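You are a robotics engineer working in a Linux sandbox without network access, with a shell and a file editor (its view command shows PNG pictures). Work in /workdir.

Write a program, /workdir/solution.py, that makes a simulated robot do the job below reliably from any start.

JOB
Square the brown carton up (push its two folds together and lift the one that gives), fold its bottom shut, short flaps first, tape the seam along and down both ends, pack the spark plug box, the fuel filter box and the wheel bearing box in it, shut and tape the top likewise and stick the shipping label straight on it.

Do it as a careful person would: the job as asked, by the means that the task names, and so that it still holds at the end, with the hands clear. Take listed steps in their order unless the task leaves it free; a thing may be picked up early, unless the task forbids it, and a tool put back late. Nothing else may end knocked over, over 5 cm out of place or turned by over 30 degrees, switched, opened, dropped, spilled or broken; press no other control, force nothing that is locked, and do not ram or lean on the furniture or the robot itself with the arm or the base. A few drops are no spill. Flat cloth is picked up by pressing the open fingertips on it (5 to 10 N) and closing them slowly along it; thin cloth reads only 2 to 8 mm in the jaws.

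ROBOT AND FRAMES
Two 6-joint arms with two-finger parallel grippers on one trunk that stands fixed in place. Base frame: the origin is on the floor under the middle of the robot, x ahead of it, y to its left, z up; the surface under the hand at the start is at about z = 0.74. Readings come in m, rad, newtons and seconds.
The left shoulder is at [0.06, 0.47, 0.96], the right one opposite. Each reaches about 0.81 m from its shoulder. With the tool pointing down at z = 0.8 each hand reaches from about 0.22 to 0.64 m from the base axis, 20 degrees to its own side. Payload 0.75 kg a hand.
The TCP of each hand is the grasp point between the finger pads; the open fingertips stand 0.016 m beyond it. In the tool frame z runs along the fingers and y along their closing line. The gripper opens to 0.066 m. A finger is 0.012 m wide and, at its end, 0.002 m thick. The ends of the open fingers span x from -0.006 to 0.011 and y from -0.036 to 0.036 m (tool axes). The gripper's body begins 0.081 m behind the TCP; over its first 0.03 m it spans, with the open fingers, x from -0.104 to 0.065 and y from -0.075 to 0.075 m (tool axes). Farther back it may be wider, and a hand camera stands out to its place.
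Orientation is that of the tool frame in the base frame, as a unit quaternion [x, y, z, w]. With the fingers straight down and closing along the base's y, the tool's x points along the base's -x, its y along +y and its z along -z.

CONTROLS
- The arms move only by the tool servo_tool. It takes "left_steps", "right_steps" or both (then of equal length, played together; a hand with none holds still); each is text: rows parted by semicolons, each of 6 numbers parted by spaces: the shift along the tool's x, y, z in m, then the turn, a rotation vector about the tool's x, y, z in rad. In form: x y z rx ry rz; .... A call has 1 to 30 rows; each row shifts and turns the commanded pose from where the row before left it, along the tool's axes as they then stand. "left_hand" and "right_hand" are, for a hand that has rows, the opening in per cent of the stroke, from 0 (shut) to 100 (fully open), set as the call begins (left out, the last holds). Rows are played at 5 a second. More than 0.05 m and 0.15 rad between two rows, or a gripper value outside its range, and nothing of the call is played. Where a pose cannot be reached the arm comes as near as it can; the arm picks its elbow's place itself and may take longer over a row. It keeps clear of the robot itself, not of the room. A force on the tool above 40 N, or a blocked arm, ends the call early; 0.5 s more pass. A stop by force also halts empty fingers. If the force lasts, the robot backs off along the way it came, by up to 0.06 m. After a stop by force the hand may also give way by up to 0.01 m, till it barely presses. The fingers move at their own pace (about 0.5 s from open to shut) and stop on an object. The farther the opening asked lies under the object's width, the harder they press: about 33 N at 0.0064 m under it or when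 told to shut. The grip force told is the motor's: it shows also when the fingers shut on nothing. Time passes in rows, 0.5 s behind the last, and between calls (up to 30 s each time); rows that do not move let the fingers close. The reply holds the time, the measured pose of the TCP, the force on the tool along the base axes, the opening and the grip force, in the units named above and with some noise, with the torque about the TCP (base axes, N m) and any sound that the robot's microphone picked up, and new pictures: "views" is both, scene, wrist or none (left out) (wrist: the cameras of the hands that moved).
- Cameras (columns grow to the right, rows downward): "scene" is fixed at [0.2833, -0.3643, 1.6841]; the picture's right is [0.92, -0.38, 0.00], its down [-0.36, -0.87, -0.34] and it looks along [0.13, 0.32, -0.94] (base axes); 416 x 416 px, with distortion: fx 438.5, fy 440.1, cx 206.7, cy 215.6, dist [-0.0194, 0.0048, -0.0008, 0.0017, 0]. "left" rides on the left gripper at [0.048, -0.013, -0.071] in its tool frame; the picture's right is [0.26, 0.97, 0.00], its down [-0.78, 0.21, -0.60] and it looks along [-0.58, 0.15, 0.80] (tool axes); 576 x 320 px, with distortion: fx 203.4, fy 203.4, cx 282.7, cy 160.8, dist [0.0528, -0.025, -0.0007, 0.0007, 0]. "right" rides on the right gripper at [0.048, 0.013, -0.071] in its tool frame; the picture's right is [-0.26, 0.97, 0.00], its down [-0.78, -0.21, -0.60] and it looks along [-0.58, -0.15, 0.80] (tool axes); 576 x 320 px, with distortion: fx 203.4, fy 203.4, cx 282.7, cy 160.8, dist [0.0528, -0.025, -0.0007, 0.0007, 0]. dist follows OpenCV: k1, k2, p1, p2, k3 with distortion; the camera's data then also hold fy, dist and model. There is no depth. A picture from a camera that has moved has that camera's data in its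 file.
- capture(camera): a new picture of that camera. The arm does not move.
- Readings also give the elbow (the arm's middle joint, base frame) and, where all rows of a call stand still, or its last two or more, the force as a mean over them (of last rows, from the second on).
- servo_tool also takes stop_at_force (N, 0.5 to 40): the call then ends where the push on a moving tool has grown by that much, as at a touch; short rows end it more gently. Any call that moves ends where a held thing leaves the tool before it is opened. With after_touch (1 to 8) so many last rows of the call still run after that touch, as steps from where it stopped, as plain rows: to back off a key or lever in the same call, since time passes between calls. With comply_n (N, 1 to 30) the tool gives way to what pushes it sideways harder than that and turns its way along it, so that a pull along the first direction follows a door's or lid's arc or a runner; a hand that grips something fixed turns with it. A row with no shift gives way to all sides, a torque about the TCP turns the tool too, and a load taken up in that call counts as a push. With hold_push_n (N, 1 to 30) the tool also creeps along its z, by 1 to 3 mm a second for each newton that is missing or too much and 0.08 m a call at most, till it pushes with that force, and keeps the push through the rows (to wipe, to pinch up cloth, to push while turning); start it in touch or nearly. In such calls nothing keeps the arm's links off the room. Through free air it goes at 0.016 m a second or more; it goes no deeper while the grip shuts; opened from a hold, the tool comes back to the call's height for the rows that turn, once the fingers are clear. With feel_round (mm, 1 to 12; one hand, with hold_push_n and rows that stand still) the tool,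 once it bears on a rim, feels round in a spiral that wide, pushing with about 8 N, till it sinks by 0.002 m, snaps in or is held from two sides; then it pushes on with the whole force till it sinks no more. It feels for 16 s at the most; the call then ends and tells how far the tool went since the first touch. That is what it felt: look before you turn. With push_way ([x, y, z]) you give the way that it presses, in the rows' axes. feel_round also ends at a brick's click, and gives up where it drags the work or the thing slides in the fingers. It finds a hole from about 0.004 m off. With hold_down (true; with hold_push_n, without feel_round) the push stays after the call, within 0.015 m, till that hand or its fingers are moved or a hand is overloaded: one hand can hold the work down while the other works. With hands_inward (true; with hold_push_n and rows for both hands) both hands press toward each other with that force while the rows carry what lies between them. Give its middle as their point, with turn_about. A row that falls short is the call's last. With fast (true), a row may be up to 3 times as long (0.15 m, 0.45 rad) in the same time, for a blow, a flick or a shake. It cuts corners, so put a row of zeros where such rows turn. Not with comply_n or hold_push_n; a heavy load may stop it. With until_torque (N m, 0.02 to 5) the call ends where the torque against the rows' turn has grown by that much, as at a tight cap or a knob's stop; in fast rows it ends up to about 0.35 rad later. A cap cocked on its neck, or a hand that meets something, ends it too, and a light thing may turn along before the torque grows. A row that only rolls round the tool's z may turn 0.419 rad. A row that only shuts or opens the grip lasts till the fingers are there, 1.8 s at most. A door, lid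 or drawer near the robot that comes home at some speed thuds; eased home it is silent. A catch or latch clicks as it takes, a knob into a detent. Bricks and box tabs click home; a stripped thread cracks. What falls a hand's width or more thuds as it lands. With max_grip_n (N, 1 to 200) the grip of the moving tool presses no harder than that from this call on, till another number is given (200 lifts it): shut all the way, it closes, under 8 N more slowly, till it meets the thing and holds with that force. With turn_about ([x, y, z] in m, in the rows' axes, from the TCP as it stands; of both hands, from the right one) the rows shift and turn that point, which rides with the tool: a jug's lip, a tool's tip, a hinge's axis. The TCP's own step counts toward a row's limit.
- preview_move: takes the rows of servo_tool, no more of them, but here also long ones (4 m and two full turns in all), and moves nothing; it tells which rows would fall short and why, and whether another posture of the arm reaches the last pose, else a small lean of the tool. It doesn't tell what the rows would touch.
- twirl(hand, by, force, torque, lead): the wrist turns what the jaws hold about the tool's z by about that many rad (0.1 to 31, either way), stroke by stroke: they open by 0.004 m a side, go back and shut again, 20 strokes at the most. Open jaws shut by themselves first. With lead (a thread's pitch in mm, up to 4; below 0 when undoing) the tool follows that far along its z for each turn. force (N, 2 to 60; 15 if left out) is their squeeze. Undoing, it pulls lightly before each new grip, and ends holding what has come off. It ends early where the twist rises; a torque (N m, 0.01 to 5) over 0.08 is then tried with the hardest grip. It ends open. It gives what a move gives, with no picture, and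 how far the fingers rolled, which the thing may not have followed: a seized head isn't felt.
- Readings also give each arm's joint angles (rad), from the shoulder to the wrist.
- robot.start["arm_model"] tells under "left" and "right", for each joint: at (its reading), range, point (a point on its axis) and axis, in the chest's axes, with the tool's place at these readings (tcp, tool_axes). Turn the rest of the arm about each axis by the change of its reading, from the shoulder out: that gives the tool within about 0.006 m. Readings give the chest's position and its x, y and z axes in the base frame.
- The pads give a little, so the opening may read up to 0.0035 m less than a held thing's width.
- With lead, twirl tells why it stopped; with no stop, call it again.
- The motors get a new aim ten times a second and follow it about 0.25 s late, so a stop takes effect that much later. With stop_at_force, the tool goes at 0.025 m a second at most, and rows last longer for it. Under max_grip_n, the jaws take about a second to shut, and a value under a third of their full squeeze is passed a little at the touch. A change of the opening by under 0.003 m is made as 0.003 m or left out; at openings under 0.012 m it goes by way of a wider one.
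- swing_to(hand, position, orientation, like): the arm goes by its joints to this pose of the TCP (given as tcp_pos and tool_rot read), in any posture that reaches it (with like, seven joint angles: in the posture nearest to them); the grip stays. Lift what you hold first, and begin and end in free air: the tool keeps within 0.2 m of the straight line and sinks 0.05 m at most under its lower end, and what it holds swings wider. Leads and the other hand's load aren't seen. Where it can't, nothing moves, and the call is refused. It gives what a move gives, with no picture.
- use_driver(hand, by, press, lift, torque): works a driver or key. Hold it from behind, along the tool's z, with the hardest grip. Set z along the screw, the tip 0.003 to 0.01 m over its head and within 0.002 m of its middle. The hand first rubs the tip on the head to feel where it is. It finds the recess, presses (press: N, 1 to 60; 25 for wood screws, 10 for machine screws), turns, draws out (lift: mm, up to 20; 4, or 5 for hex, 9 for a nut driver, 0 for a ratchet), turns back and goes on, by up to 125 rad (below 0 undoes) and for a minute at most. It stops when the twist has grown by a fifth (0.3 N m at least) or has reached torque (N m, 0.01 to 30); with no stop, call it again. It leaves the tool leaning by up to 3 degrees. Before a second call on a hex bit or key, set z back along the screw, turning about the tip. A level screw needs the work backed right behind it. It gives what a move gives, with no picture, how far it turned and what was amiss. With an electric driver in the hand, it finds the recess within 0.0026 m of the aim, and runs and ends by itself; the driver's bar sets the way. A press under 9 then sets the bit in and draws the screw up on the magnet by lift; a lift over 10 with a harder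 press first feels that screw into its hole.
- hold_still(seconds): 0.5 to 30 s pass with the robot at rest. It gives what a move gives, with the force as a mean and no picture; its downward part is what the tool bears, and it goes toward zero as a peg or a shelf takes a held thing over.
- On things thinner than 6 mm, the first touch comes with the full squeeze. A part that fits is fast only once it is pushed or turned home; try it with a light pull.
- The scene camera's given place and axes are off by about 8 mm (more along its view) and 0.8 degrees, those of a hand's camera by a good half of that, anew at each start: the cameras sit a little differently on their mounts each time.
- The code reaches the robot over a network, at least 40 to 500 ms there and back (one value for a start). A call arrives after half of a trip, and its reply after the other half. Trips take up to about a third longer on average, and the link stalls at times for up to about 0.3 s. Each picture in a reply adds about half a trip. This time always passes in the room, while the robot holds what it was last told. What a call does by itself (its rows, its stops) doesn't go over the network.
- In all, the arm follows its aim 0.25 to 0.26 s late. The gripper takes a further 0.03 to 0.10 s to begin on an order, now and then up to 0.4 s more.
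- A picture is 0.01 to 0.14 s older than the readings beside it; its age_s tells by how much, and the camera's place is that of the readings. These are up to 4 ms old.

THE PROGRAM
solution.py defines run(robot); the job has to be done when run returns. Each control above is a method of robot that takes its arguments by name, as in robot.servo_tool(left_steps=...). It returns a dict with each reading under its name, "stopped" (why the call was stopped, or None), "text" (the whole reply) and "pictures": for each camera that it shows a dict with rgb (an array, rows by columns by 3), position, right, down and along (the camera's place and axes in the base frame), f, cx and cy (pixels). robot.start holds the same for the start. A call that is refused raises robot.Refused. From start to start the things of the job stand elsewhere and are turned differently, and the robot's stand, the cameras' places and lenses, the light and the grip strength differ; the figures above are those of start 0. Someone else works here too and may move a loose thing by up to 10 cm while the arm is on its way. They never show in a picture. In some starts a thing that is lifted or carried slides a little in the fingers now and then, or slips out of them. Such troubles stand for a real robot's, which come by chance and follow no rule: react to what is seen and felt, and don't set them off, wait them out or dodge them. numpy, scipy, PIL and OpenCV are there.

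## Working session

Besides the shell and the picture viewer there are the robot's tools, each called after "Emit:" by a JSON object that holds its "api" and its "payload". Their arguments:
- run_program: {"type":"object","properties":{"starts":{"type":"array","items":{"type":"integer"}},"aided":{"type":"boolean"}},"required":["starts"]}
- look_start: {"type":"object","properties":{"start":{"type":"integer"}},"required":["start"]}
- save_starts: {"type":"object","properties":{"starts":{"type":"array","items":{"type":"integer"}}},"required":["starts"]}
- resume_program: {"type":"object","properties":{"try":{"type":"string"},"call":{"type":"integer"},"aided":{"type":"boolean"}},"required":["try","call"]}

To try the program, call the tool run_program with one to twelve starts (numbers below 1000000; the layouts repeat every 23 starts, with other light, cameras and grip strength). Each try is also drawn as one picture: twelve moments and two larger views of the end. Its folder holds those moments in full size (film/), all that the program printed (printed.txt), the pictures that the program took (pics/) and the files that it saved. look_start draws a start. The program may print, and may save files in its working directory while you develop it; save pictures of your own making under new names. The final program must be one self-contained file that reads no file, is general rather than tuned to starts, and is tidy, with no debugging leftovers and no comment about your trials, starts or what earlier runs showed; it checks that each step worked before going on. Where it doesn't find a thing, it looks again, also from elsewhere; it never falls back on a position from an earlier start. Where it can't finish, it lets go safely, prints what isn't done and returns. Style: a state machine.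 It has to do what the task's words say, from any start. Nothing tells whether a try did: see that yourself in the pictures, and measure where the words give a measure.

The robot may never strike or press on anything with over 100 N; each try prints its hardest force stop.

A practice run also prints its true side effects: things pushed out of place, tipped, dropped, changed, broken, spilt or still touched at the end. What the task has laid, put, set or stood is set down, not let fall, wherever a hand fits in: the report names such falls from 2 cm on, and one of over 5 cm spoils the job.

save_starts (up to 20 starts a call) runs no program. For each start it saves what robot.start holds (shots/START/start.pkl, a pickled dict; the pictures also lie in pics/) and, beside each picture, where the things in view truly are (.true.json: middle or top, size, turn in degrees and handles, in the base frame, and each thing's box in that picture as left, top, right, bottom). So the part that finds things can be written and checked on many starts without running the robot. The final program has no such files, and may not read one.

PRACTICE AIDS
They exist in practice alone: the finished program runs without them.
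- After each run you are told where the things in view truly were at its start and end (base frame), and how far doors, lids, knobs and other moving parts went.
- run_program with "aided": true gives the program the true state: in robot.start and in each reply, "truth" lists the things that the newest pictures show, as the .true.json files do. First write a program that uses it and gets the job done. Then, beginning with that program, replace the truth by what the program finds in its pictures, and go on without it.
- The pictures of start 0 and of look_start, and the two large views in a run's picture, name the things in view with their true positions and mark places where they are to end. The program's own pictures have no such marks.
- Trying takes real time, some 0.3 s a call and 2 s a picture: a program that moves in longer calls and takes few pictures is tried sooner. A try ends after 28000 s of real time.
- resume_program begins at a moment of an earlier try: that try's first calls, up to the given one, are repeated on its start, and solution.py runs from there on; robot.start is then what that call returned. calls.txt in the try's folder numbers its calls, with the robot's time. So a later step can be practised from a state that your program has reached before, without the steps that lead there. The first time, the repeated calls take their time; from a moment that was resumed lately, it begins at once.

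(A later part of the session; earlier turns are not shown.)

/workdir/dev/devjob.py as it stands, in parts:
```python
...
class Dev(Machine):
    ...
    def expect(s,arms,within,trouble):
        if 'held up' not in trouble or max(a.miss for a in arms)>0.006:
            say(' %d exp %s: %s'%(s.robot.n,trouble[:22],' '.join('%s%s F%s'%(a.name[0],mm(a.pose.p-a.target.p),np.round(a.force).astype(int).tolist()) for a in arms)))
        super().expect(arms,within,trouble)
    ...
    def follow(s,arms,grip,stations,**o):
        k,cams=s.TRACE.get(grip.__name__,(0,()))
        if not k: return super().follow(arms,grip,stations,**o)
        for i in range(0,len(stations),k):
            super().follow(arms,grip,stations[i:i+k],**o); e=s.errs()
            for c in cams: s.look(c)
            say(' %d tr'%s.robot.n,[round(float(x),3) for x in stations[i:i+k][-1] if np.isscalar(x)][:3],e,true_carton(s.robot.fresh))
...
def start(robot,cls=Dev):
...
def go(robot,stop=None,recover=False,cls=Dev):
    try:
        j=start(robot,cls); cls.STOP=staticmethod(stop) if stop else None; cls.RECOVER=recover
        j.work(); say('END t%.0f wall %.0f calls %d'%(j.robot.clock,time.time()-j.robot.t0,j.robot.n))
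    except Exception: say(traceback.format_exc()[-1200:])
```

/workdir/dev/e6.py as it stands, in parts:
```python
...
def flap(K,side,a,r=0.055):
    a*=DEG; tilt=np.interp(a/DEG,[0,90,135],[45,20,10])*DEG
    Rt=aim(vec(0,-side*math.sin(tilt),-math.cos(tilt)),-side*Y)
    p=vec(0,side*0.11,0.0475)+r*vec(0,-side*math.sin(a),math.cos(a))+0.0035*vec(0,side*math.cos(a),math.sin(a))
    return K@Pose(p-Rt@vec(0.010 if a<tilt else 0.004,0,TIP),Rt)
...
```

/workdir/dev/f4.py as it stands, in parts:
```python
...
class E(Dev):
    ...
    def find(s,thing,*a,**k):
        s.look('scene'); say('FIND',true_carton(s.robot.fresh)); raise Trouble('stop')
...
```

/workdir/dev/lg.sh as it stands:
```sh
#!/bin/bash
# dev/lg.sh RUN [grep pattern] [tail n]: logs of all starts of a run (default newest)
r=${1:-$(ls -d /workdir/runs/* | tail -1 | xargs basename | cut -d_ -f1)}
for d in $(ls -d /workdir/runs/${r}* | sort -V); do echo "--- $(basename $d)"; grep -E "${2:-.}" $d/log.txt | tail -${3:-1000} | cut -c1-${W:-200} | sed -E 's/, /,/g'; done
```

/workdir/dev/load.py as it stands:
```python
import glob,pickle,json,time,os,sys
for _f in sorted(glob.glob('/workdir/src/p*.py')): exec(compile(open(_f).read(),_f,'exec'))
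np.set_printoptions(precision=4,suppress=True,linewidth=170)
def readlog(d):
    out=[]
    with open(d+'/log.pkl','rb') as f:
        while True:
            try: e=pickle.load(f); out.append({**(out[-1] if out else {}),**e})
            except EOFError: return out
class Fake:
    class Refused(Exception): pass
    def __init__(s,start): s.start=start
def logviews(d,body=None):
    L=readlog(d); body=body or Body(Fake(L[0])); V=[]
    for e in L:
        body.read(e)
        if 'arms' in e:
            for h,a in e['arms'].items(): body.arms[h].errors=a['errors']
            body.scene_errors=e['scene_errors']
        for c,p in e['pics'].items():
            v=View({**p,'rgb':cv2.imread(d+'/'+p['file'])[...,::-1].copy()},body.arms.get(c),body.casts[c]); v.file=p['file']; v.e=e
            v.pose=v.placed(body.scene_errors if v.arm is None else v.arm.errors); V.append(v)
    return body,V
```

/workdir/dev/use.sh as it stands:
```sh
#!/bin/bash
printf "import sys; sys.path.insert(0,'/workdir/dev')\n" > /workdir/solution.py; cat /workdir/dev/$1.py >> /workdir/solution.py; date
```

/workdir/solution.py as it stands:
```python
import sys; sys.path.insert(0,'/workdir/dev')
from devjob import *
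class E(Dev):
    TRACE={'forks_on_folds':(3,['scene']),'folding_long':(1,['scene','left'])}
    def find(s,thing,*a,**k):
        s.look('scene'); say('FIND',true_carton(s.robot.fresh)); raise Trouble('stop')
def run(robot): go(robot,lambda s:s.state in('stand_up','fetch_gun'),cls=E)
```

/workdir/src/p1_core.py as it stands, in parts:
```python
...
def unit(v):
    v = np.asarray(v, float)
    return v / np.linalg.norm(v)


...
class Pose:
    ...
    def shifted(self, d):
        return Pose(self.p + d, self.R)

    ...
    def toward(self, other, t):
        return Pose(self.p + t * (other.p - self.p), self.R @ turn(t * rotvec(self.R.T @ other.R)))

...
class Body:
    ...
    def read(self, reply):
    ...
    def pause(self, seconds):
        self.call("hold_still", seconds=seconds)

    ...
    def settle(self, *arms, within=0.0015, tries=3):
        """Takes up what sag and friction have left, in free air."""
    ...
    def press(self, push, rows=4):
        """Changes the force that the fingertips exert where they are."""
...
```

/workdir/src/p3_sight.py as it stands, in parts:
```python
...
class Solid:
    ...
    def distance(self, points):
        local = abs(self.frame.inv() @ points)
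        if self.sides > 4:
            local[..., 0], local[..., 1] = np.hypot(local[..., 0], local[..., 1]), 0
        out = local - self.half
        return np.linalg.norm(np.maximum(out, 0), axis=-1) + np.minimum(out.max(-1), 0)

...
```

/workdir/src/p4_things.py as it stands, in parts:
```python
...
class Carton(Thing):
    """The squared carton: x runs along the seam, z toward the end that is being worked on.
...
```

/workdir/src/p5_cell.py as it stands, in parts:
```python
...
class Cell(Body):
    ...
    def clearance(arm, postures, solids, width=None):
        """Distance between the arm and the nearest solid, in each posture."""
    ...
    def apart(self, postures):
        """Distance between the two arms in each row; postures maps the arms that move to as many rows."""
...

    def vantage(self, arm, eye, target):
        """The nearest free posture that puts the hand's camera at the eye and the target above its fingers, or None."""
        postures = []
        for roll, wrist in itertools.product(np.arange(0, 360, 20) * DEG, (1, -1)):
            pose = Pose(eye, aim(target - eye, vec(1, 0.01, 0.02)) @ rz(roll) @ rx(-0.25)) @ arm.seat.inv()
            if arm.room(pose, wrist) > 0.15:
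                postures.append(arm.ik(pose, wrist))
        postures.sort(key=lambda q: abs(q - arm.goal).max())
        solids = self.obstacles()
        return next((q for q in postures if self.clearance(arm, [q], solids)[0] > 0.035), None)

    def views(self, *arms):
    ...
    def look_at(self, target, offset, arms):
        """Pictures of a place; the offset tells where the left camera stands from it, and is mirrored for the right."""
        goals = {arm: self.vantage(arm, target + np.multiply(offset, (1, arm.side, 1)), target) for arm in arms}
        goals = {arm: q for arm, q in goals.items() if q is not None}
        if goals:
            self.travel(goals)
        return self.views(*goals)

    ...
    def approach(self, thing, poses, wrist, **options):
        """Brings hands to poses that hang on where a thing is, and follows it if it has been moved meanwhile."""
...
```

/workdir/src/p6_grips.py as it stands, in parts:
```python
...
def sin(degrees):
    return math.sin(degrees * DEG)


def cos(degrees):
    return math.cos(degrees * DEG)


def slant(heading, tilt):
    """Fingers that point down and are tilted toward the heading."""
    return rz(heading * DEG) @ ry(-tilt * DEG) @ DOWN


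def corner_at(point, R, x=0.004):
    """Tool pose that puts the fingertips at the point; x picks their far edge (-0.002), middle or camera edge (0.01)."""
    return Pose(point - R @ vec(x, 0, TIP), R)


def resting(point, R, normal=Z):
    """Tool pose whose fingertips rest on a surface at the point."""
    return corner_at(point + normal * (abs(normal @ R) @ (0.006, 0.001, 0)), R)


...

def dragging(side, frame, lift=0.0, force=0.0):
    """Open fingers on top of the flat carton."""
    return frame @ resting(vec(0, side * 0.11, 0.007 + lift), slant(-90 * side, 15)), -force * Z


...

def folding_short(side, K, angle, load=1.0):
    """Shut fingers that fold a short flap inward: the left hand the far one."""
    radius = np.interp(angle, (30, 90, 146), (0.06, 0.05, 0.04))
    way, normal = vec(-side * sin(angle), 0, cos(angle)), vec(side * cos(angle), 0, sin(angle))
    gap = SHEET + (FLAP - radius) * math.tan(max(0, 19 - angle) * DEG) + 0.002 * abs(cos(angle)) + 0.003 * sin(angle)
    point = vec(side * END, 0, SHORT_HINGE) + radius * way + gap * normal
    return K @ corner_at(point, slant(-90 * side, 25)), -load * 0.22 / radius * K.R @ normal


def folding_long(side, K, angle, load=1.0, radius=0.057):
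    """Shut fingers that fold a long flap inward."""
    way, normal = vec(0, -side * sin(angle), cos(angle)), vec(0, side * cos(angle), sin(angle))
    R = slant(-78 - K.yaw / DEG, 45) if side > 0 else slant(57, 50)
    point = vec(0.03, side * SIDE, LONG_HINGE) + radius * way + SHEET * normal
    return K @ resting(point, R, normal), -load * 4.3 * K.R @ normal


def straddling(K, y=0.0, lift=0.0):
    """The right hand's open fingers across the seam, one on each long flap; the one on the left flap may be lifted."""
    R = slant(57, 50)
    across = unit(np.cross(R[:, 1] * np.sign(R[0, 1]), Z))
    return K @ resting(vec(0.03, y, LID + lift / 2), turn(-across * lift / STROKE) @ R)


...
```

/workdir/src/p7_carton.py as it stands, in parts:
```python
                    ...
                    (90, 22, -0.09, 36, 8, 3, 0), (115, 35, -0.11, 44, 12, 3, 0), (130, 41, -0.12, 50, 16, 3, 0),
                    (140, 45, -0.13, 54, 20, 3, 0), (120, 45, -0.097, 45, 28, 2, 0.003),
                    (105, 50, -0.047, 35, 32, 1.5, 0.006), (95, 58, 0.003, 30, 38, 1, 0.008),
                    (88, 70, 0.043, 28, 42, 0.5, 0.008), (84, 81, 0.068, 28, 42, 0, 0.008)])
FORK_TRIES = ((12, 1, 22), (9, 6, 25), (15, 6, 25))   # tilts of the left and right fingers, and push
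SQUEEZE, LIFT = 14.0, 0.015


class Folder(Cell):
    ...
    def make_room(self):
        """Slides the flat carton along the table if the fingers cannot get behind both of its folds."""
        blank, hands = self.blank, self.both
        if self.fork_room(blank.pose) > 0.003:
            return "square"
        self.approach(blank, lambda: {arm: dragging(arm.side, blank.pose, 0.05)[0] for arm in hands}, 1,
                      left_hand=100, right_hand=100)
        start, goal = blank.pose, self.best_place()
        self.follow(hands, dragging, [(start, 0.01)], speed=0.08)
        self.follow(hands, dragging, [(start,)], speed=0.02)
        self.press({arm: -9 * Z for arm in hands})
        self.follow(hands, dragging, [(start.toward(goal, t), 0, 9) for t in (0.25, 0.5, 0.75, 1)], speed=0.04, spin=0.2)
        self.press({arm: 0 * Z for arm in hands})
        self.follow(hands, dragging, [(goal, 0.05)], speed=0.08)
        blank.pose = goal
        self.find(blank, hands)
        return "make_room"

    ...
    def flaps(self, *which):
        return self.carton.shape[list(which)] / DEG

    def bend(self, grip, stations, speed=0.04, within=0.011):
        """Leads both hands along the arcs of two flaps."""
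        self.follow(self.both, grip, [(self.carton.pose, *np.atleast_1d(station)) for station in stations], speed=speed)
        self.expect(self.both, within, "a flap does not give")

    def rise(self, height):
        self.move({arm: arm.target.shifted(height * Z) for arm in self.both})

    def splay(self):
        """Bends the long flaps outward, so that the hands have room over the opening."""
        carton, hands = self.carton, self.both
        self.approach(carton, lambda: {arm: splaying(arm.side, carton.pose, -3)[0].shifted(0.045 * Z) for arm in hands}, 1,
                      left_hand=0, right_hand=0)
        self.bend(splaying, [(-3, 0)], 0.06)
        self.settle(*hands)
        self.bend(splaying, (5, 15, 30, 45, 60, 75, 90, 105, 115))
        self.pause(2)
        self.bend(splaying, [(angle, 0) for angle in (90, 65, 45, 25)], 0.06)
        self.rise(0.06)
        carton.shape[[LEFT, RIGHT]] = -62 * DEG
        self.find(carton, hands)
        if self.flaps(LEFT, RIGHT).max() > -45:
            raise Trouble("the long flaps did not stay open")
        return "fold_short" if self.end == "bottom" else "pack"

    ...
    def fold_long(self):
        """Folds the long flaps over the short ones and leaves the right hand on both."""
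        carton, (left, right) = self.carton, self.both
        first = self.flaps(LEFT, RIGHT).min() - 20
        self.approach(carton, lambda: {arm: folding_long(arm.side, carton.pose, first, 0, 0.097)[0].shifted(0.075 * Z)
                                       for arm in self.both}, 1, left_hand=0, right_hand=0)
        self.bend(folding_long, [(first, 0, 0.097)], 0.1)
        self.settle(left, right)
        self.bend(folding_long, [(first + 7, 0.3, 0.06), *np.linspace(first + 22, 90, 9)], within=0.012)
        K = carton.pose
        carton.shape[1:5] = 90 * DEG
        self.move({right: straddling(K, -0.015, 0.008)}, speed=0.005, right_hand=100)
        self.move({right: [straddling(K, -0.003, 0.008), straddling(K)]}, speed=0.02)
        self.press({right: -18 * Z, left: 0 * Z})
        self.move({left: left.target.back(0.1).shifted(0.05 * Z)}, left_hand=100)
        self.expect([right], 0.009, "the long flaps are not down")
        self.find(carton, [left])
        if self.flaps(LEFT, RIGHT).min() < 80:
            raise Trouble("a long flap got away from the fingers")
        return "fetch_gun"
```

View /workdir/start0/pics/000_scene.png

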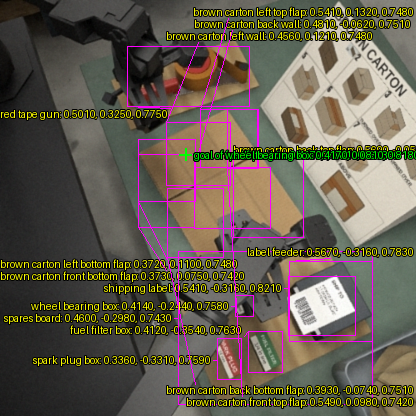

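```bash
cd /workdir && python3 - <<'E'
import re
def sub(f,a,b):
    s=open(f).read(); assert s.count(a)==1,(f,a,s.count(a)); open(f,'w').write(s.replace(a,b))
s=open('src/p6_grips.py').read()
old=s[s.index('def folding_long'):s.index('def straddling')]
sub('src/p6_grips.py',old,'''def folding_long(side, K, angle, load=1.0, out=0.0):
    """Shut fingers that fold a long flap inward. At first they slide toward its hinge, which holds the carton down."""
    radius = np.interp(angle, (-65, -48, -18, 25, 60, 90), (0.064, 0.061, 0.047, 0.038, 0.05, 0.057))
    way, normal = vec(0, -side * sin(angle), cos(angle)), vec(0, side * cos(angle), sin(angle))
    R = slant(-78 - K.yaw / DEG, 45) if side > 0 else slant(57, 50)
    gap = SHEET + (FLAP - radius) * math.tan(max(0, -18 - angle) * DEG)
    point = vec(0.03, side * (SIDE + out), LONG_HINGE) + radius * way + gap * normal
    steep = max(angle, 15)
    push = vec(0, side * cos(steep), sin(steep))
    return K @ resting(point, R, push), -load * 0.25 / radius * K.R @ push


''')
sub('src/p6_grips.py','''def dragging(side, frame, lift=0.0, force=0.0):
    """Open fingers on top of the flat carton."""
    return frame @ resting(vec(0, side * 0.11, 0.007 + lift), slant(-90 * side, 15)), -force * Z
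''','''def dragging(side, frame, lift=0.0, force=0.0, goal=None):
    """Open fingers on top of the flat carton, which they draw toward the goal."""
    point = vec(0, side * 0.11, 0.007 + lift)
    draw = unit(goal @ point - frame @ point) if goal else np.zeros(3)
    return frame @ resting(point, slant(-90 * side, 15)), force * (0.4 * draw - Z)
''')
sub('src/p7_carton.py','''(140, 45, -0.13, 54, 20, 3, 0), (120, 45, -0.097, 45, 28, 2, 0.003),
                    (105, 50, -0.047, 35, 32, 1.5, 0.006), (95, 58, 0.003, 30, 38, 1, 0.008),
                    (88, 70, 0.043, 28, 42, 0.5, 0.008), (84, 81, 0.068, 28, 42, 0, 0.008)])''',
'''(140, 45, -0.13, 54, 20, 3, 0), (134, 55, -0.1, 48, 24, 4, 0.004),
                    (124, 63, -0.06, 42, 28, 4, 0.006), (112, 70, -0.015, 36, 33, 3, 0.008),
                    (100, 78, 0.03, 30, 38, 2, 0.008), (88, 85, 0.068, 28, 42, 1, 0.008)])''')
sub('src/p7_carton.py','''        self.follow(hands, dragging, [(start.toward(goal, t), 0, 9) for t in (0.25, 0.5, 0.75, 1)], speed=0.04, spin=0.2)
''','''        beyond = start.toward(goal, 1.2)
        self.press({arm: dragging(arm.side, start, 0, 9, beyond)[1] for arm in hands}, 2)
        self.follow(hands, dragging, [(start.toward(goal, t), 0, 9, beyond) for t in (0.25, 0.5, 0.75, 1)], speed=0.02, spin=0.2)
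        self.expect(hands, 0.02, "the flat carton does not slide")
''')
s=open('src/p7_carton.py').read()
old=s[s.index('        first = self.flaps(LEFT, RIGHT).min() - 20'):s.index('        K = carton.pose\n        carton.shape[1:5] = 90')]
sub('src/p7_carton.py',old,'''        first = self.flaps(LEFT, RIGHT).min()
        self.approach(carton, lambda: {arm: folding_long(arm.side, carton.pose, first, 0, 0.02)[0].shifted(0.06 * Z)
                                       for arm in self.both}, 1, left_hand=0, right_hand=0)
        self.bend(folding_long, [(first, 0, 0.02)], 0.1)
        self.settle(left, right)
        self.bend(folding_long, [(first, 0.3), *np.linspace(first + 8, 90, 13)], within=0.012)
''')
sub('src/p5_cell.py','''    def vantage(self, arm, eye, target):
        """The nearest free posture that puts the hand's camera at the eye and the target above its fingers, or None."""''',
'''    def vantage(self, arm, eye, target, other):
        """The nearest free posture that puts the hand's camera at the eye and the target above its fingers, or None.

        If the other arm is about to move, other maps it to its goal.
        """''')
sub('src/p5_cell.py','''        return next((q for q in postures if self.clearance(arm, [q], solids)[0] > 0.035), None)''',
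'''        return next((q for q in postures if self.clearance(arm, [q], solids)[0] > 0.035
                     and self.apart({a: [goal] for a, goal in {**other, arm: q}.items()})[0] > 0.045), None)''')
sub('src/p5_cell.py','''        goals = {arm: self.vantage(arm, target + np.multiply(offset, (1, arm.side, 1)), target) for arm in arms}
        goals = {arm: q for arm, q in goals.items() if q is not None}
''','''        goals = {}
        for arm in arms:
            q = self.vantage(arm, target + np.multiply(offset, (1, arm.side, 1)), target, goals)
            if q is not None:
                goals[arm] = q
''')
E
cat > dev/f5.py <<'E'
from devjob import *
class E(Dev):
    TRACE={'folding_long':(2,['scene'])}
def run(robot): go(robot,lambda s:s.state in('fetch_gun',),cls=E)
E
dev/use.sh f5; python3 dev/dryjob.py 0 4 15
```

```text
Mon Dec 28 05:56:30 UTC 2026
0: t688 p90 d0; 4: t690 p90 d0; 15: t696 p95 d1; squareb r:board 1(15@98); l:table -0(4@100); r:table 2(4@100)
splayb :apart 10(0@197); l:carton -1(0@199); r:carton -2(15@199)
fold_shortb l:carton -2(4@217); r:carton -2(4@217); :apart 15(4@217)
fold_longb l:carton -1(15@235); r:carton -1(0@235); :apart 16(15@239)
fetch_gunb l:room 6(0); l:board 10(0@19); l:tape gu -6(0@26)
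tapeb l:carton -2(4@62); r:carton 0(4@55)
return_gunb l:board 8(4@77); l:room 5(0); l:tape gu -5(0@79); r:carton 0(4@81)
check_seamb l:room 6(0)
stand_upt r:label -0(15@157); r:feeder -6(15@157); l:stand 12(0@157); r:carton* 2(15@159)
splayt :apart 11(4@197); l:carton -1(0@199); r:carton -1(0@199)
packt r:spark p -0(0@175); r:board 10(15@165); r:carton -2(0@165); r:table 9(15@173); r:fuel fi -0(15@175); r:carton* -2(15@155); r:wheel b -0(0@175)
fold_shortt l:carton -2(15@217); r:carton -2(15@217); :apart 15(0@217)
fold_longt l:carton -1(0@235); r:carton -1(4@235); :apart 19(4@239)
fetch_gunt l:room 6(0); l:board 10(0@19); l:tape gu -6(0@26)
tapet l:carton -2(4@62); r:carton -0(15@53)
return_gunt l:board 8(4@77); l:room 5(0); l:tape gu -5(0@79); r:carton 0(0@81)
check_seamt l:room 6(0)
fetch_labelt r:label 1(15@190); r:shoulde -6(4@190)
stick_labelt r:carton 2(15@212); l:carton 0(4@218); r:shoulde 3(4@202)
make_roomb l:table 7(15@72); r:table 7(15@72)
```

Emit:
{"api": "resume_program", "payload": {"try": "083_start0", "call": 129, "aided": true}}

```text
start 0: the program ran to its end; ended at 224 s after 30 calls; force stops 0; side effects: pk carton is still touched; pk carton back bottom is still touched; picture: runs/086_start0/film.png
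truly, at the start (base frame, m): spark plug box middle [0.336, -0.331, 0.759], turned -89.0 degrees; brown carton inside top [0.417, 0.081, 0.818], turned -82.0 degrees; fuel filter box middle [0.412, -0.354, 0.763], turned -89.0 degrees; wheel bearing box middle [0.414, -0.244, 0.758], turned -89.0 degrees; shipping label middle [0.541, -0.316, 0.821], turned -89.0 degrees; brown carton left bottom flap middle [0.372, 0.11, 0.748], turned to 0.0 degrees (shut 90.0, open 0.0); brown carton front bottom flap middle [0.373, 0.075, 0.742], turned to 0.0 degrees (shut 90.0, open 0.0); spares board middle [0.46, -0.298, 0.743], turned -89.0 degrees; label feeder middle [0.567, -0.316, 0.783], turned -89.0 degrees; brown carton left wall middle [0.456, 0.121, 0.748], turned to 2.0 degrees (shut 90.0, open 0.0); brown carton back bottom flap middle [0.393, -0.074, 0.751], turned to 0.0 degrees (shut 90.0, open 0.0); brown carton back wall middle [0.481, -0.062, 0.751], turned to 178.0 degrees (shut 90.0, open 0.0); brown carton left top flap middle [0.541, 0.132, 0.748], turned to 0.0 degrees (shut 90.0, open 0.0); brown carton front top flap middle [0.549, 0.098, 0.742], turned to 0.0 degrees (shut 90.0, open 0.0); brown carton back top flap middle [0.569, -0.05, 0.751], turned to 0.0 degrees (shut 90.0, open 0.0); red tape gun middle [0.501, 0.325, 0.775], turned 0.0 degrees
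truly, at the end (base frame, m): brown carton middle [0.39, 0.035, 0.931], turned -152.0 degrees; spark plug box middle [0.336, -0.331, 0.759], turned -89.0 degrees; brown carton inside top [0.431, -0.041, 0.911], turned -152.0 degrees; fuel filter box middle [0.412, -0.354, 0.763], turned -89.0 degrees; wheel bearing box middle [0.414, -0.244, 0.758], turned -89.0 degrees; shipping label middle [0.541, -0.316, 0.821], turned -89.0 degrees; brown carton left bottom flap middle [0.492, -0.006, 0.91], turned to 96.1 degrees (shut 90.0, open 0.0); brown carton front bottom flap middle [0.406, 0.004, 1.006], turned to -43.7 degrees (shut 90.0, open 0.0); brown carton back bottom flap middle [0.447, -0.086, 0.898], turned to 62.3 degrees (shut 90.0, open 0.0); brown carton left wall middle [0.512, 0.037, 0.878], turned to 87.4 degrees (shut 90.0, open 0.0); brown carton front top flap middle [0.361, 0.088, 0.867], turned to 0.5 degrees (shut 90.0, open 0.0); brown carton right bottom flap middle [0.364, -0.08, 0.911], turned to 89.1 degrees (shut 90.0, open 0.0); brown carton back wall middle [0.437, -0.066, 0.825], turned to 92.6 degrees (shut 90.0, open 0.0); brown carton right wall middle [0.315, -0.069, 0.878], turned to 87.4 degrees (shut 90.0, open 0.0); brown carton left top flap middle [0.483, 0.088, 0.817], turned to 2.1 degrees (shut 90.0, open 0.0); brown carton back top flap middle [0.406, -0.009, 0.765], turned to 7.9 degrees (shut 90.0, open 0.0)
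truly, parts that move: brown carton left bottom flap turns from 90 (shut) to 0 (open) degrees: 0 at the start, 0 to 97.8 on the way, 96.1 at the end; brown carton front bottom flap turns from 90 (shut) to 0 (open) degrees: 0 at the start, -63.8 to 0 on the way, -43.7 at the end; brown carton left wall turns from 90 (shut) to 0 (open) degrees: 2 at the start, 2 to 87.5 on the way, 87.4 at the end; brown carton back bottom flap turns from 90 (shut) to 0 (open) degrees: 0 at the start, -65.1 to 68.8 on the way, 62.3 at the end; brown carton back wall turns from 90 (shut) to 0 (open) degrees: 178 at the start, 92.5 to 178 on the way, 92.6 at the end; brown carton left top flap turns from 90 (shut) to 0 (open) degrees: 0 at the start, 0 to 2.7 on the way, 2.1 at the end; brown carton front top flap turns from 90 (shut) to 0 (open) degrees: 0 at the start, 0 to 0.9 on the way, 0.5 at the end; brown carton back top flap turns from 90 (shut) to 0 (open) degrees: 0 at the start, 0 to 9.4 on the way, 7.9 at the end
```

```bash
cd /workdir && dev/lg.sh "" . 40
```

```text
--- 086_start0
RESUMED (np.float64(0.0),'085_start0','ck_129_fold_long.pkl')
== fold_long bottom call 129 t199
 138 fit carton ok v3 0.76/598 d1,0.5 [398,18,865] h29.6 [-4,95,95,-62,-62] TRUE [398,19,866] h28.5 s2.8 Bb-65 Fb-64 Lb96 Rb96
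 140 tr [-61.823,0.0,0.02] l[1,1,-1] F[1,1,4] r[-1,-1,1] F[2,1,5] TRUE [398,19,866] h28.5 s2.8 Bb-65 Fb-64 Lb96 Rb96
 140 exp a flap does not give: l[1,1,-1] F[1,1,4] r[-1,-1,1] F[2,1,5]
 144 tr [-53.823] l[1,-1,5] F[-6,8,-1] r[2,0,5] F[3,-4,-3] TRUE [399,19,866] h28.3 s2.4 Bb-52 Fb-49 Lb96 Rb96
 146 tr [-29.852] l[0,-2,1] F[-8,7,0] r[-4,5,2] F[4,-1,-3] TRUE [399,16,866] h28.1 s2.3 Bb-21 Fb-29 Lb91 Rb90
 148 tr [-5.882] l[0,-2,-1] F[-9,8,-1] r[-5,5,0] F[-2,-6,-4] TRUE [388,28,888] h33.0 s2.6 Bb13 Fb-32 Lb90 Rb89 rise3/16
 150 tr [18.089] l[1,-2,1] F[-8,8,2] r[-6,5,-3] F[-5,-8,3] TRUE [387,26,885] h29.1 s2.5 Bb46 Bt4 Fb-43 Lb90 Rb89 rise0/25
 152 tr [42.059] l[1,-2,4] F[-10,11,5] r[0,-1,-6] F[-6,-12,0] TRUE [395,12,882] h29.0 s2.5 Bb69 Bt9 Fb-43 Lb90 Rb89 rise0/28
 154 tr [66.03] l[0,0,0] F[-6,7,4] r[-4,2,-8] F[-8,-11,3] TRUE [404,-4,881] h28.9 s2.2 Bb41 Bt8 Fb-44 Lb90 Rb89 rise0/36
 156 tr [90.0] l[4,-1,19] F[-8,12,15] r[9,-10,3] F[1,-12,14] TRUE [412,-11,880] h28.7 s2.3 Bb50 Bt8 Fb-44 Lb98 Rb89 rise0/40
 156 exp a flap does not give: l[4,-1,19] F[-8,12,15] r[9,-10,3] F[1,-12,14]
TROUBLE fold_long bottom call 156 a flap does not give ['p7_carton.py",line 235,in fold_long','p7_carton.py",line 187,in bend','p1_core.py",line 469,in expect']
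TRUE [414,-16,878] h28.3 s2.4 Bb62 Bt8 Fb-44 Lb96 Rb89 rise0/44
END t222 wall 32 calls 159
```

```bash
cd /workdir && cat > dev/ed.py <<'E'
def sub(f,a,b):
    f='/workdir/src/'+[x for x in __import__('os').listdir('/workdir/src') if x.startswith(f)][0]
    s=open(f).read(); assert s.count(a)==1,(f,a[:60],s.count(a)); open(f,'w').write(s.replace(a,b))
def between(f,a,b,new):
    f='/workdir/src/'+[x for x in __import__('os').listdir('/workdir/src') if x.startswith(f)][0]
    s=open(f).read(); assert s.count(a)==1,(f,a[:60],s.count(a)); i=s.index(a); j=s.index(b,i+1) if b else len(s); open(f,'w').write(s[:i]+new+s[j:])
E
cd dev && python3 - <<'E'
from ed import *
between('p6','def folding_short','def folding_long','''def folding_short(side, K, angle, load=1.0):
    """Shut fingers that fold a short flap inward: the left hand the far one. The hands lean away from each other."""
    radius, lean = np.interp(angle, (20, 60, 90, 146), (0.058, 0.041, 0.037, 0.04)), np.interp(angle, (110, 140), (6, 0))
    way, normal = vec(-side * sin(angle), 0, cos(angle)), vec(side * cos(angle), 0, sin(angle))
    gap = SHEET + (FLAP - radius) * math.tan(max(0, 13 - angle) * DEG) + 0.002 * abs(cos(angle)) + 0.001 * sin(angle)
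    point = vec(side * END, 0, SHORT_HINGE) + radius * way + gap * normal
    return K @ corner_at(point, ry(side * lean * DEG) @ slant(-90 * side, 10)), -load * 0.22 / radius * K.R @ normal


''')
sub('p7','''SQUEEZE, LIFT = 14.0, 0.015
''','''SQUEEZE, LIFT = 14.0, 0.015
SPLAY = {"bottom": (45, 22), "top": (115, 63)}    # how far the long flaps are bent outward, and where they stay
''')
between('p7','        self.bend(splaying, (5, 15','        self.find(carton, hands)','''        most, rest = SPLAY[self.end]
        self.bend(splaying, np.arange(5, most + 1, 10))
        self.pause(2)
        self.bend(splaying, [(angle, 0) for angle in np.linspace(most - 20, 0.5 * rest - 8, 4)], 0.06)
        self.rise(0.06)
        carton.shape[[LEFT, RIGHT]] = -rest * DEG
''')
sub('p7','.max() > -45:','.max() > 12 - rest:')
E
cd ..; python3 dev/dryjob.py 0 15 | grep -E "splay|fold|TROU|t6"; ls runs/083_start0/ck* runs/083_start4/ck*; cat > dev/f5.py <<'E'
from devjob import *
class E(Dev):
    TRACE={'folding_long':(3,['scene']),'folding_short':(2,['scene'])}
def run(robot): go(robot,lambda s:s.state in('fetch_gun',),cls=E)
E
dev/use.sh f5
```

```text
0 TROUBLE fold_short bottom the left arm cannot reach [0.517 0.086 1.029] c/p7_carton.py", line 214, in fold_short
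0: t88 p18 d0; 15 TROUBLE fold_short bottom the left arm cannot reach [0.517 0.086 1.029] c/p7_carton.py", line 214, in fold_short
splayb :apart 10(0@198); l:carton -1(15@203); r:carton -2(15@201)
runs/083_start0/ck_044_make_room.pkl
runs/083_start0/ck_044_square.pkl
runs/083_start0/ck_069_stand_up.pkl
runs/083_start0/ck_091_place.pkl
runs/083_start0/ck_091_splay.pkl
runs/083_start0/ck_108_fold_short.pkl
runs/083_start0/ck_129_fold_long.pkl
runs/083_start0/ck_index.txt
runs/083_start4/ck_044_make_room.pkl
runs/083_start4/ck_044_square.pkl
runs/083_start4/ck_070_stand_up.pkl
runs/083_start4/ck_092_place.pkl
runs/083_start4/ck_092_splay.pkl
runs/083_start4/ck_114_fold_short.pkl
runs/083_start4/ck_135_fold_long.pkl
runs/083_start4/ck_index.txt
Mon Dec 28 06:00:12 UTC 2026
```

```bash
cd /workdir/dev && python3 - <<'E'
from ed import *
sub('p6',"""    return K @ corner_at(point, ry(side * lean * DEG) @ slant(-90 * side, 10)), -load""","""    R = ry(side * lean * DEG) @ slant(-90 * side, np.interp(angle, (30, 120), (26, 11)))
    return K @ corner_at(point, R), -load""")
sub('p6',"np.interp(angle, (110, 140), (6, 0))","np.interp(angle, (0, 50, 110, 140), (0, 6, 6, 0))")
sub('p6',"max(0, 13 - angle)","max(0, 18 - angle)")
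E
cd ..; python3 dev/dryjob.py 0 15 | grep -E "splay|fold|TROU|t6"
```

```text
0: t676 p90 d0; 15: t689 p95 d1; squareb r:board 1(15@99); l:table -0(15@110); r:table 3(15@110)
splayb :apart 10(0@198); l:carton -1(15@203); r:carton -2(15@201)
fold_shortb l:carton -2(0@219); r:carton -2(15@219); :apart 17(15@219)
fold_longb l:carton -2(0@237); r:carton -2(0@237); :apart 16(15@241)
splayt :apart 11(0@196); l:carton -1(15@201); r:carton -1(0@201)
fold_shortt l:carton -2(0@219); r:carton -2(15@219); :apart 17(15@219)
fold_longt l:carton -1(0@237); r:carton -2(0@237); :apart 19(15@241)
```

```bash
cd /workdir && cat > dev/t60.py <<'E'
import sys; sys.path.insert(0,'/workdir/dev')
from load import *
c=Carton(Pose())
for fl in (-22,-12):
    c.shape[[LEFT,RIGHT]]=fl*DEG; S=c.solids; L=[S[2],S[3],S[6],S[7]]
    print(fl,[(a,int(1000*min(s.distance(folding_short(1,Pose(),a)[0]@HAND_BODY).min() for s in L))) for a in (0,30,60,75,90,105,120,135,156)])
E
python3 dev/t60.py
```

```text
-22 [(0, 34), (30, 25), (60, 17), (75, 17), (90, 16), (105, 17), (120, 18), (135, 15), (156, 11)]
-12 [(0, 27), (30, 17), (60, 5), (75, 5), (90, 6), (105, 8), (120, 10), (135, 8), (156, 6)]
```

Emit:
{"api": "resume_program", "payload": {"try": "083_start0", "call": 91, "aided": true}}

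```text
start 0: the program ran to its end; ended at 189 s after 44 calls; force stops 0; side effects: pk carton left bottom is still touched; pk carton right bottom is still touched; picture: runs/087_start0/film.png
truly, at the start (base frame, m): spark plug box middle [0.336, -0.331, 0.759], turned -89.0 degrees; brown carton inside top [0.417, 0.081, 0.818], turned -82.0 degrees; fuel filter box middle [0.412, -0.354, 0.763], turned -89.0 degrees; wheel bearing box middle [0.414, -0.244, 0.758], turned -89.0 degrees; shipping label middle [0.541, -0.316, 0.821], turned -89.0 degrees; brown carton left bottom flap middle [0.372, 0.11, 0.748], turned to 0.0 degrees (shut 90.0, open 0.0); brown carton front bottom flap middle [0.373, 0.075, 0.742], turned to 0.0 degrees (shut 90.0, open 0.0); spares board middle [0.46, -0.298, 0.743], turned -89.0 degrees; label feeder middle [0.567, -0.316, 0.783], turned -89.0 degrees; brown carton left wall middle [0.456, 0.121, 0.748], turned to 2.0 degrees (shut 90.0, open 0.0); brown carton back bottom flap middle [0.393, -0.074, 0.751], turned to 0.0 degrees (shut 90.0, open 0.0); brown carton back wall middle [0.481, -0.062, 0.751], turned to 178.0 degrees (shut 90.0, open 0.0); brown carton left top flap middle [0.541, 0.132, 0.748], turned to 0.0 degrees (shut 90.0, open 0.0); brown carton front top flap middle [0.549, 0.098, 0.742], turned to 0.0 degrees (shut 90.0, open 0.0); brown carton back top flap middle [0.569, -0.05, 0.751], turned to 0.0 degrees (shut 90.0, open 0.0); red tape gun middle [0.501, 0.325, 0.775], turned 0.0 degrees
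truly, at the end (base frame, m): brown carton middle [0.345, 0.077, 0.866], turned -146.0 degrees; spark plug box middle [0.336, -0.331, 0.759], turned -89.0 degrees; brown carton inside top [0.387, 0.014, 0.911], turned -146.0 degrees; fuel filter box middle [0.412, -0.354, 0.763], turned -89.0 degrees; wheel bearing box middle [0.414, -0.244, 0.758], turned -89.0 degrees; shipping label middle [0.541, -0.316, 0.821], turned -89.0 degrees; brown carton right bottom flap middle [0.33, -0.019, 0.922], turned to 76.3 degrees (shut 90.0, open 0.0); brown carton left bottom flap middle [0.46, 0.057, 0.922], turned to 76.5 degrees (shut 90.0, open 0.0); brown carton right wall middle [0.302, -0.043, 0.866], turned to 97.0 degrees (shut 90.0, open 0.0); brown carton left wall middle [0.488, 0.082, 0.866], turned to 97.0 degrees (shut 90.0, open 0.0); brown carton back bottom flap middle [0.454, -0.053, 0.952], turned to -25.6 degrees (shut 90.0, open 0.0); brown carton front bottom flap middle [0.336, 0.091, 0.952], turned to -25.0 degrees (shut 90.0, open 0.0); brown carton back wall middle [0.445, -0.039, 0.866], turned to 83.0 degrees (shut 90.0, open 0.0); brown carton right top flap middle [0.302, -0.043, 0.782], turned to 0.2 degrees (shut 90.0, open 0.0); brown carton left top flap middle [0.488, 0.082, 0.781], turned to 0.0 degrees (shut 90.0, open 0.0); brown carton back top flap middle [0.444, -0.038, 0.778], turned to 2.7 degrees (shut 90.0, open 0.0)
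truly, parts that move: brown carton left bottom flap turns from 90 (shut) to 0 (open) degrees: 0 at the start, 0 to 76.5 on the way, 76.5 at the end; brown carton front bottom flap turns from 90 (shut) to 0 (open) degrees: 0 at the start, -40.8 to 0.3 on the way, -25 at the end; brown carton left wall turns from 90 (shut) to 0 (open) degrees: 2 at the start, 2 to 135 on the way, 97 at the end; brown carton back bottom flap turns from 90 (shut) to 0 (open) degrees: 0 at the start, -45.7 to 0 on the way, -25.6 at the end; brown carton back wall turns from 90 (shut) to 0 (open) degrees: 178 at the start, 45 to 178 on the way, 83 at the end; brown carton left top flap turns from 90 (shut) to 0 (open) degrees: 0 at the start, 0 to 0 on the way, 0 at the end; brown carton front top flap turns from 90 (shut) to 0 (open) degrees: 0 at the start, 0 to 2.8 on the way, 0.9 at the end; brown carton back top flap turns from 90 (shut) to 0 (open) degrees: 0 at the start, 0 to 2.7 on the way, 2.7 at the end
```

```bash
cd /workdir && dev/lg.sh "" . 60
```

```text
--- 087_start0
RESUMED (np.float64(0.0),'083_start0','ck_091_splay.pkl')
== splay bottom call 91 t145
 100 fit carton ok v3 0.46/486 d1,0.0 [397,20,865] h31.1 [-2,-1,1,0,-1] TRUE [398,19,866] h30.0 s0.1 
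 101 exp a flap does not give: l[-1,0,-3] F[-1,-1,4] r[-1,-1,8] F[2,2,5]
 101 exp a hand is held up by s: l[-1,0,-3] F[-1,-1,4] r[-1,-1,8] F[2,2,5]
 104 exp a flap does not give: l[-1,0,0] F[9,-12,0] r[-4,4,-2] F[8,13,5]
 106 exp a flap does not give: l[0,1,-1] F[-5,8,-3] r[1,0,-1] F[-11,-10,-3]
 111 fit carton ok v3 0.69/725 d4,0.3 [394,20,865] h31.4 [-4,-1,1,-19,-22] TRUE [394,21,866] h30.7 s2.8 Bb-23 Fb-20
== fold_short bottom call 112 t172
 120 fit carton ok v3 0.71/616 d1,0.0 [394,20,865] h31.4 [-4,-1,0,-18,-22] TRUE [394,21,866] h30.7 s2.8 Bb-23 Fb-20
 122 tr [-10.0,0.0] l[-1,1,0] F[5,-4,4] r[0,0,0] F[2,1,4] TRUE [394,21,866] h30.7 s2.8 Bb-23 Fb-20
 122 exp a flap does not give: l[-1,1,0] F[5,-4,4] r[0,0,0] F[2,1,4]
 124 tr [15.0] l[0,1,0] F[11,-4,-1] r[1,-1,0] F[-12,-11,-2] TRUE [392,19,866] h33.3 s-7.2 Bb-23 Fb-20 Lb13 Rb16
 126 tr [45.0] l[-1,0,1] F[-6,11,1] r[1,1,3] F[-9,-8,4] TRUE [392,20,866] h34.0 s-8.1 Bb-23 Fb-20 Lb41 Rb44
 128 tr [60.0] l[-5,-5,2] F[-3,3,6] r[2,1,4] F[-3,-3,8] TRUE [392,20,866] h34.0 s-8.1 Bb-23 Fb-20 Lb60 Rb57
 128 exp a flap does not give: l[-5,-5,2] F[-3,3,6] r[2,1,4] F[-3,-3,8]
 130 tr [90.0] l[-4,-5,11] F[-12,8,11] r[3,1,12] F[-6,-11,13] TRUE [393,19,866] h33.9 s-7.9 Bb-24 Fb-23 Lb74 Rb73
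 132 tr [105.0] l[-3,-5,18] F[-15,9,14] r[5,0,19] F[-8,-17,16] TRUE [395,19,866] h33.9 s-6.9 Bb-26 Fb-25 Lb76 Rb76
 132 exp a flap does not give: l[-3,-5,18] F[-15,9,14] r[5,0,19] F[-8,-17,16]
TROUBLE fold_short bottom call 132 a flap does not give ['p7_carton.py",line 219,in fold_short','p7_carton.py",line 188,in bend','p1_core.py",line 469,in expect']
TRUE [395,19,866] h33.9 s-6.9 Bb-26 Fb-25 Lb76 Rb76
END t188 wall 40 calls 135
```

```bash
cd /workdir/dev && python3 - <<'E'
from ed import *
between('p6','def folding_short','def folding_long','''def folding_short(side, K, angle, load=1.0):
    """Shut fingers that fold a short flap inward: the left hand the far one.

    The hands lean away from each other, and are turned so that the fingers' tapered sides do not shear the carton.
    """
    radius, lean = np.interp(angle, (20, 60, 90, 146), (0.058, 0.041, 0.037, 0.04)), np.interp(angle, (0, 50, 110, 140), (0, 6, 6, 0))
    way, normal = vec(-side * sin(angle), 0, cos(angle)), vec(side * cos(angle), 0, sin(angle))
    gap = SHEET + (FLAP - radius) * math.tan(max(0, 18 - angle) * DEG) + 0.002 * abs(cos(angle))
    point = vec(side * END, 0, SHORT_HINGE) + radius * way + gap * normal
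    R = ry(side * lean * DEG) @ slant(-90 * side - 7, np.interp(angle, (20, 120), (28, 11)))
    return K @ corner_at(point, R, 0.01), -load * 0.22 / radius * K.R @ normal


''')
E
cd ..; python3 dev/t60.py; python3 dev/dryjob.py 0 15 | grep -E "fold_s|TROU|t6"
```

```text
-22 [(0, 34), (30, 29), (60, 21), (75, 21), (90, 21), (105, 21), (120, 22), (135, 18), (156, 15)]
-12 [(0, 27), (30, 20), (60, 8), (75, 9), (90, 10), (105, 12), (120, 14), (135, 12), (156, 10)]
0: t675 p90 d0; 15: t689 p95 d1; squareb r:board 1(15@99); l:table -0(15@110); r:table 3(15@110)
fold_shortb l:carton -1(0@221); r:carton -1(0@221); :apart 16(15@219)
fold_shortt l:carton -1(0@221); r:carton -1(15@221); :apart 16(15@219)
```

Emit:
{"api": "resume_program", "payload": {"try": "087_start0", "call": 112, "aided": true}}

```text
start 0: the program ran to its end; ended at 221 s after 59 calls; force stops 0; side effects: pk carton back bottom is still touched; pk carton front bottom is still touched; picture: runs/088_start0/film.png
truly, at the start (base frame, m): spark plug box middle [0.336, -0.331, 0.759], turned -89.0 degrees; brown carton inside top [0.417, 0.081, 0.818], turned -82.0 degrees; fuel filter box middle [0.412, -0.354, 0.763], turned -89.0 degrees; wheel bearing box middle [0.414, -0.244, 0.758], turned -89.0 degrees; shipping label middle [0.541, -0.316, 0.821], turned -89.0 degrees; brown carton left bottom flap middle [0.372, 0.11, 0.748], turned to 0.0 degrees (shut 90.0, open 0.0); brown carton front bottom flap middle [0.373, 0.075, 0.742], turned to 0.0 degrees (shut 90.0, open 0.0); spares board middle [0.46, -0.298, 0.743], turned -89.0 degrees; label feeder middle [0.567, -0.316, 0.783], turned -89.0 degrees; brown carton left wall middle [0.456, 0.121, 0.748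], turned to 2.0 degrees (shut 90.0, open 0.0); brown carton back bottom flap middle [0.393, -0.074, 0.751], turned to 0.0 degrees (shut 90.0, open 0.0); brown carton back wall middle [0.481, -0.062, 0.751], turned to 178.0 degrees (shut 90.0, open 0.0); brown carton left top flap middle [0.541, 0.132, 0.748], turned to 0.0 degrees (shut 90.0, open 0.0); brown carton front top flap middle [0.549, 0.098, 0.742], turned to 0.0 degrees (shut 90.0, open 0.0); brown carton back top flap middle [0.569, -0.05, 0.751], turned to 0.0 degrees (shut 90.0, open 0.0); red tape gun middle [0.501, 0.325, 0.775], turned 0.0 degrees
truly, at the end (base frame, m): brown carton middle [0.353, 0.097, 0.866], turned -147.0 degrees; spark plug box middle [0.336, -0.331, 0.759], turned -89.0 degrees; brown carton inside top [0.395, 0.033, 0.911], turned -147.0 degrees; fuel filter box middle [0.412, -0.354, 0.763], turned -89.0 degrees; wheel bearing box middle [0.414, -0.244, 0.758], turned -89.0 degrees; shipping label middle [0.541, -0.316, 0.821], turned -89.0 degrees; brown carton back bottom flap middle [0.415, -0.001, 0.925], turned to 78.4 degrees (shut 90.0, open 0.0); brown carton front bottom flap middle [0.374, 0.066, 0.917], turned to 89.8 degrees (shut 90.0, open 0.0); brown carton left bottom flap middle [0.456, 0.074, 0.913], turned to 89.7 degrees (shut 90.0, open 0.0); brown carton back wall middle [0.436, -0.032, 0.866], turned to 90.8 degrees (shut 90.0, open 0.0); brown carton right bottom flap middle [0.333, -0.008, 0.913], turned to 89.7 degrees (shut 90.0, open 0.0); brown carton right wall middle [0.301, -0.029, 0.866], turned to 89.2 degrees (shut 90.0, open 0.0); brown carton back top flap middle [0.437, -0.034, 0.778], turned to -3.5 degrees (shut 90.0, open 0.0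); brown carton right top flap middle [0.301, -0.029, 0.781], turned to 0.2 degrees (shut 90.0, open 0.0); red tape gun middle [0.501, 0.325, 0.775], turned 0.0 degrees; tape gun board middle [0.503, 0.325, 0.743], turned -90.0 degrees
truly, parts that move: brown carton left bottom flap turns from 90 (shut) to 0 (open) degrees: 0 at the start, 0 to 153.2 on the way, 89.7 at the end; brown carton front bottom flap turns from 90 (shut) to 0 (open) degrees: 0 at the start, -40.8 to 89.8 on the way, 89.8 at the end; brown carton left wall turns from 90 (shut) to 0 (open) degrees: 2 at the start, 2 to 92.9 on the way, 89.2 at the end; brown carton back bottom flap turns from 90 (shut) to 0 (open) degrees: 0 at the start, -45.7 to 78.4 on the way, 78.4 at the end; brown carton back wall turns from 90 (shut) to 0 (open) degrees: 178 at the start, 87.1 to 178 on the way, 90.8 at the end; brown carton left top flap turns from 90 (shut) to 0 (open) degrees: 0 at the start, 0 to 0 on the way, 0 at the end; brown carton front top flap turns from 90 (shut) to 0 (open) degrees: 0 at the start, -0.5 to 7.6 on the way, 7.6 at the end; brown carton back top flap turns from 90 (shut) to 0 (open) degrees: 0 at the start, -3.5 to 3.1 on the way, -3.5 at the end
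```

```bash
cd /workdir && dev/lg.sh "" . 60
```

```text
--- 088_start0
RESUMED (np.float64(0.0),'087_start0','ck_112_fold_short.pkl')
== fold_short bottom call 112 t172
 118 fit carton ok v3 0.72/607 d1,0.1 [394,20,865] h31.5 [-4,-1,-1,-19,-22] TRUE [394,21,866] h30.7 s2.8 Bb-23 Fb-20
 120 tr [-10.0,0.0] l[0,-1,-3] F[4,-3,4] r[-1,0,1] F[1,1,5] TRUE [394,21,866] h30.7 s2.8 Bb-23 Fb-20
 120 exp a flap does not give: l[0,-1,-3] F[4,-3,4] r[-1,0,1] F[1,1,5]
 125 tr [15.0] l[-1,0,-4] F[16,-8,2] r[0,0,-2] F[-11,-11,-3] TRUE [393,21,866] h31.8 s-2.1 Bb-23 Fb-20 Lb16 Rb15
 127 tr [45.0] l[-3,-2,1] F[-8,10,2] r[2,0,2] F[-7,-10,3] TRUE [392,21,866] h32.4 s-2.8 Bb-23 Fb-20 Lb45 Rb43
 129 tr [60.0] l[-6,-5,1] F[-8,8,3] r[3,1,3] F[-6,-8,4] TRUE [392,21,866] h32.4 s-2.8 Bb-23 Fb-20 Lb61 Rb57
 129 exp a flap does not give: l[-6,-5,1] F[-8,8,3] r[3,1,3] F[-6,-8,4]
 131 tr [90.0] l[-6,-5,2] F[-11,9,5] r[4,0,2] F[-3,-8,4] TRUE [393,21,866] h32.4 s-2.5 Bb-23 Fb-20 Lb86 Rb86
 133 tr [105.0] l[-4,-3,-4] F[-12,8,2] r[2,0,0] F[-1,-6,2] TRUE [393,21,866] h32.6 s-2.2 Bb-23 Fb-20 Lb106 Rb102
 133 exp a flap does not give: l[-4,-3,-4] F[-12,8,2] r[2,0,0] F[-1,-6,2]
 135 tr [135.0] l[0,2,-3] F[4,-7,7] r[0,1,0] F[-5,-10,2] TRUE [392,22,866] h32.2 s-2.2 Bb-23 Fb-20 Lb137 Rb134
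 137 tr [156.0] l[-1,1,0] F[-18,8,2] r[1,1,0] F[14,15,0] TRUE [392,22,866] h32.4 s-2.2 Bb-23 Fb-20 Lb153 Rb152
 137 exp a flap does not give: l[-1,1,0] F[-18,8,2] r[1,1,0] F[14,15,0]
 140 tr [90.0,0.0] l[0,1,-1] F[12,-11,0] r[1,0,0] F[9,13,1] TRUE [393,22,866] h32.8 s-1.1 Bb-23 Fb-20 Lb90 Rb89
 142 tr [55.0,0.0] l[1,0,-1] F[12,-11,1] r[0,1,0] F[7,12,1] TRUE [393,22,866] h32.8 s-1.1 Bb-23 Fb-20 Lb89 Rb88
 142 exp a flap does not give: l[1,0,-1] F[12,-11,1] r[0,1,0] F[7,12,1]
 147 fit carton ok v3 0.71/609 d3,2.5 [391,20,865] h34.0 [-2,86,90,-19,-22] TRUE [393,22,866] h32.8 s-1.1 Bb-23 Fb-20 Lb89 Rb88
== fold_long bottom call 148 t204
 156 fit carton ok v3 0.71/611 d2,0.8 [393,21,865] h33.2 [0,89,89,-20,-22] TRUE [393,22,866] h32.8 s-1.1 Bb-23 Fb-20 Lb89 Rb88
 158 tr [-22.125,0.0,0.02] l[0,1,-1] F[1,0,3] r[1,-1,1] F[3,1,4] TRUE [393,22,866] h32.8 s-1.1 Bb-23 Fb-20 Lb89 Rb88
 158 exp a flap does not give: l[0,1,-1] F[1,0,3] r[1,-1,1] F[3,1,4]
 160 tr [-5.448] l[1,0,-3] F[-9,10,0] r[-3,2,-4] F[10,0,2] TRUE [395,25,866] h33.0 s2.4 Bb-4 Lb89 Rb88
 162 tr [20.583] l[0,0,-1] F[-9,12,3] r[-2,1,-1] F[4,-4,4] TRUE [395,25,866] h33.1 s2.5 Bb19 Fb22 Lb89 Rb88
 164 tr [46.614] l[-1,3,-5] F[-12,15,2] r[6,-9,-4] F[-5,-17,6] TRUE [398,22,866] h33.3 s2.4 Bb36 Bt3 Fb46 Lb89 Rb88
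 166 tr [72.646] l[0,2,-3] F[-9,10,5] r[13,-10,3] F[8,-6,11] TRUE [396,30,866] h33.5 s1.2 Bb53 Fb74 Ft5 Lb89 Rb88
 168 tr [90.0] l[0,1,-2] F[-8,9,4] r[11,-8,5] F[6,-4,10] TRUE [394,32,866] h33.3 s0.6 Bb77 Bt-4 Fb90 Ft8 Lb90 Rb90
 168 exp a flap does not give: l[0,1,-2] F[-8,9,4] r[11,-8,5] F[6,-4,10]
TROUBLE fold_long bottom call 168 a flap does not give ['p7_carton.py",line 237,in fold_long','p7_carton.py",line 188,in bend','p1_core.py",line 469,in expect']
TRUE [394,32,866] h33.3 s0.6 Bb78 Bt-4 Fb90 Lb90 Rb90
END t220 wall 62 calls 171
```

```bash
cd /workdir/dev && python3 - <<'E'
from ed import *
sub('p6',"np.interp(angle, (-65, -48, -18, 25, 60, 90), (0.064, 0.061, 0.047, 0.038, 0.05, 0.057))","np.interp(angle, (-65, -18, 10), (0.064, 0.059, 0.056))")
E
cd ..
cat > dev/f5.py <<'E'
from devjob import *
class E(Dev):
    TRACE={'folding_long':(3,['scene'])}
def run(robot): go(robot,lambda s:s.state in('lay_down',),cls=E)
E
dev/use.sh f5
```

```text
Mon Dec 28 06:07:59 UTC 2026
```

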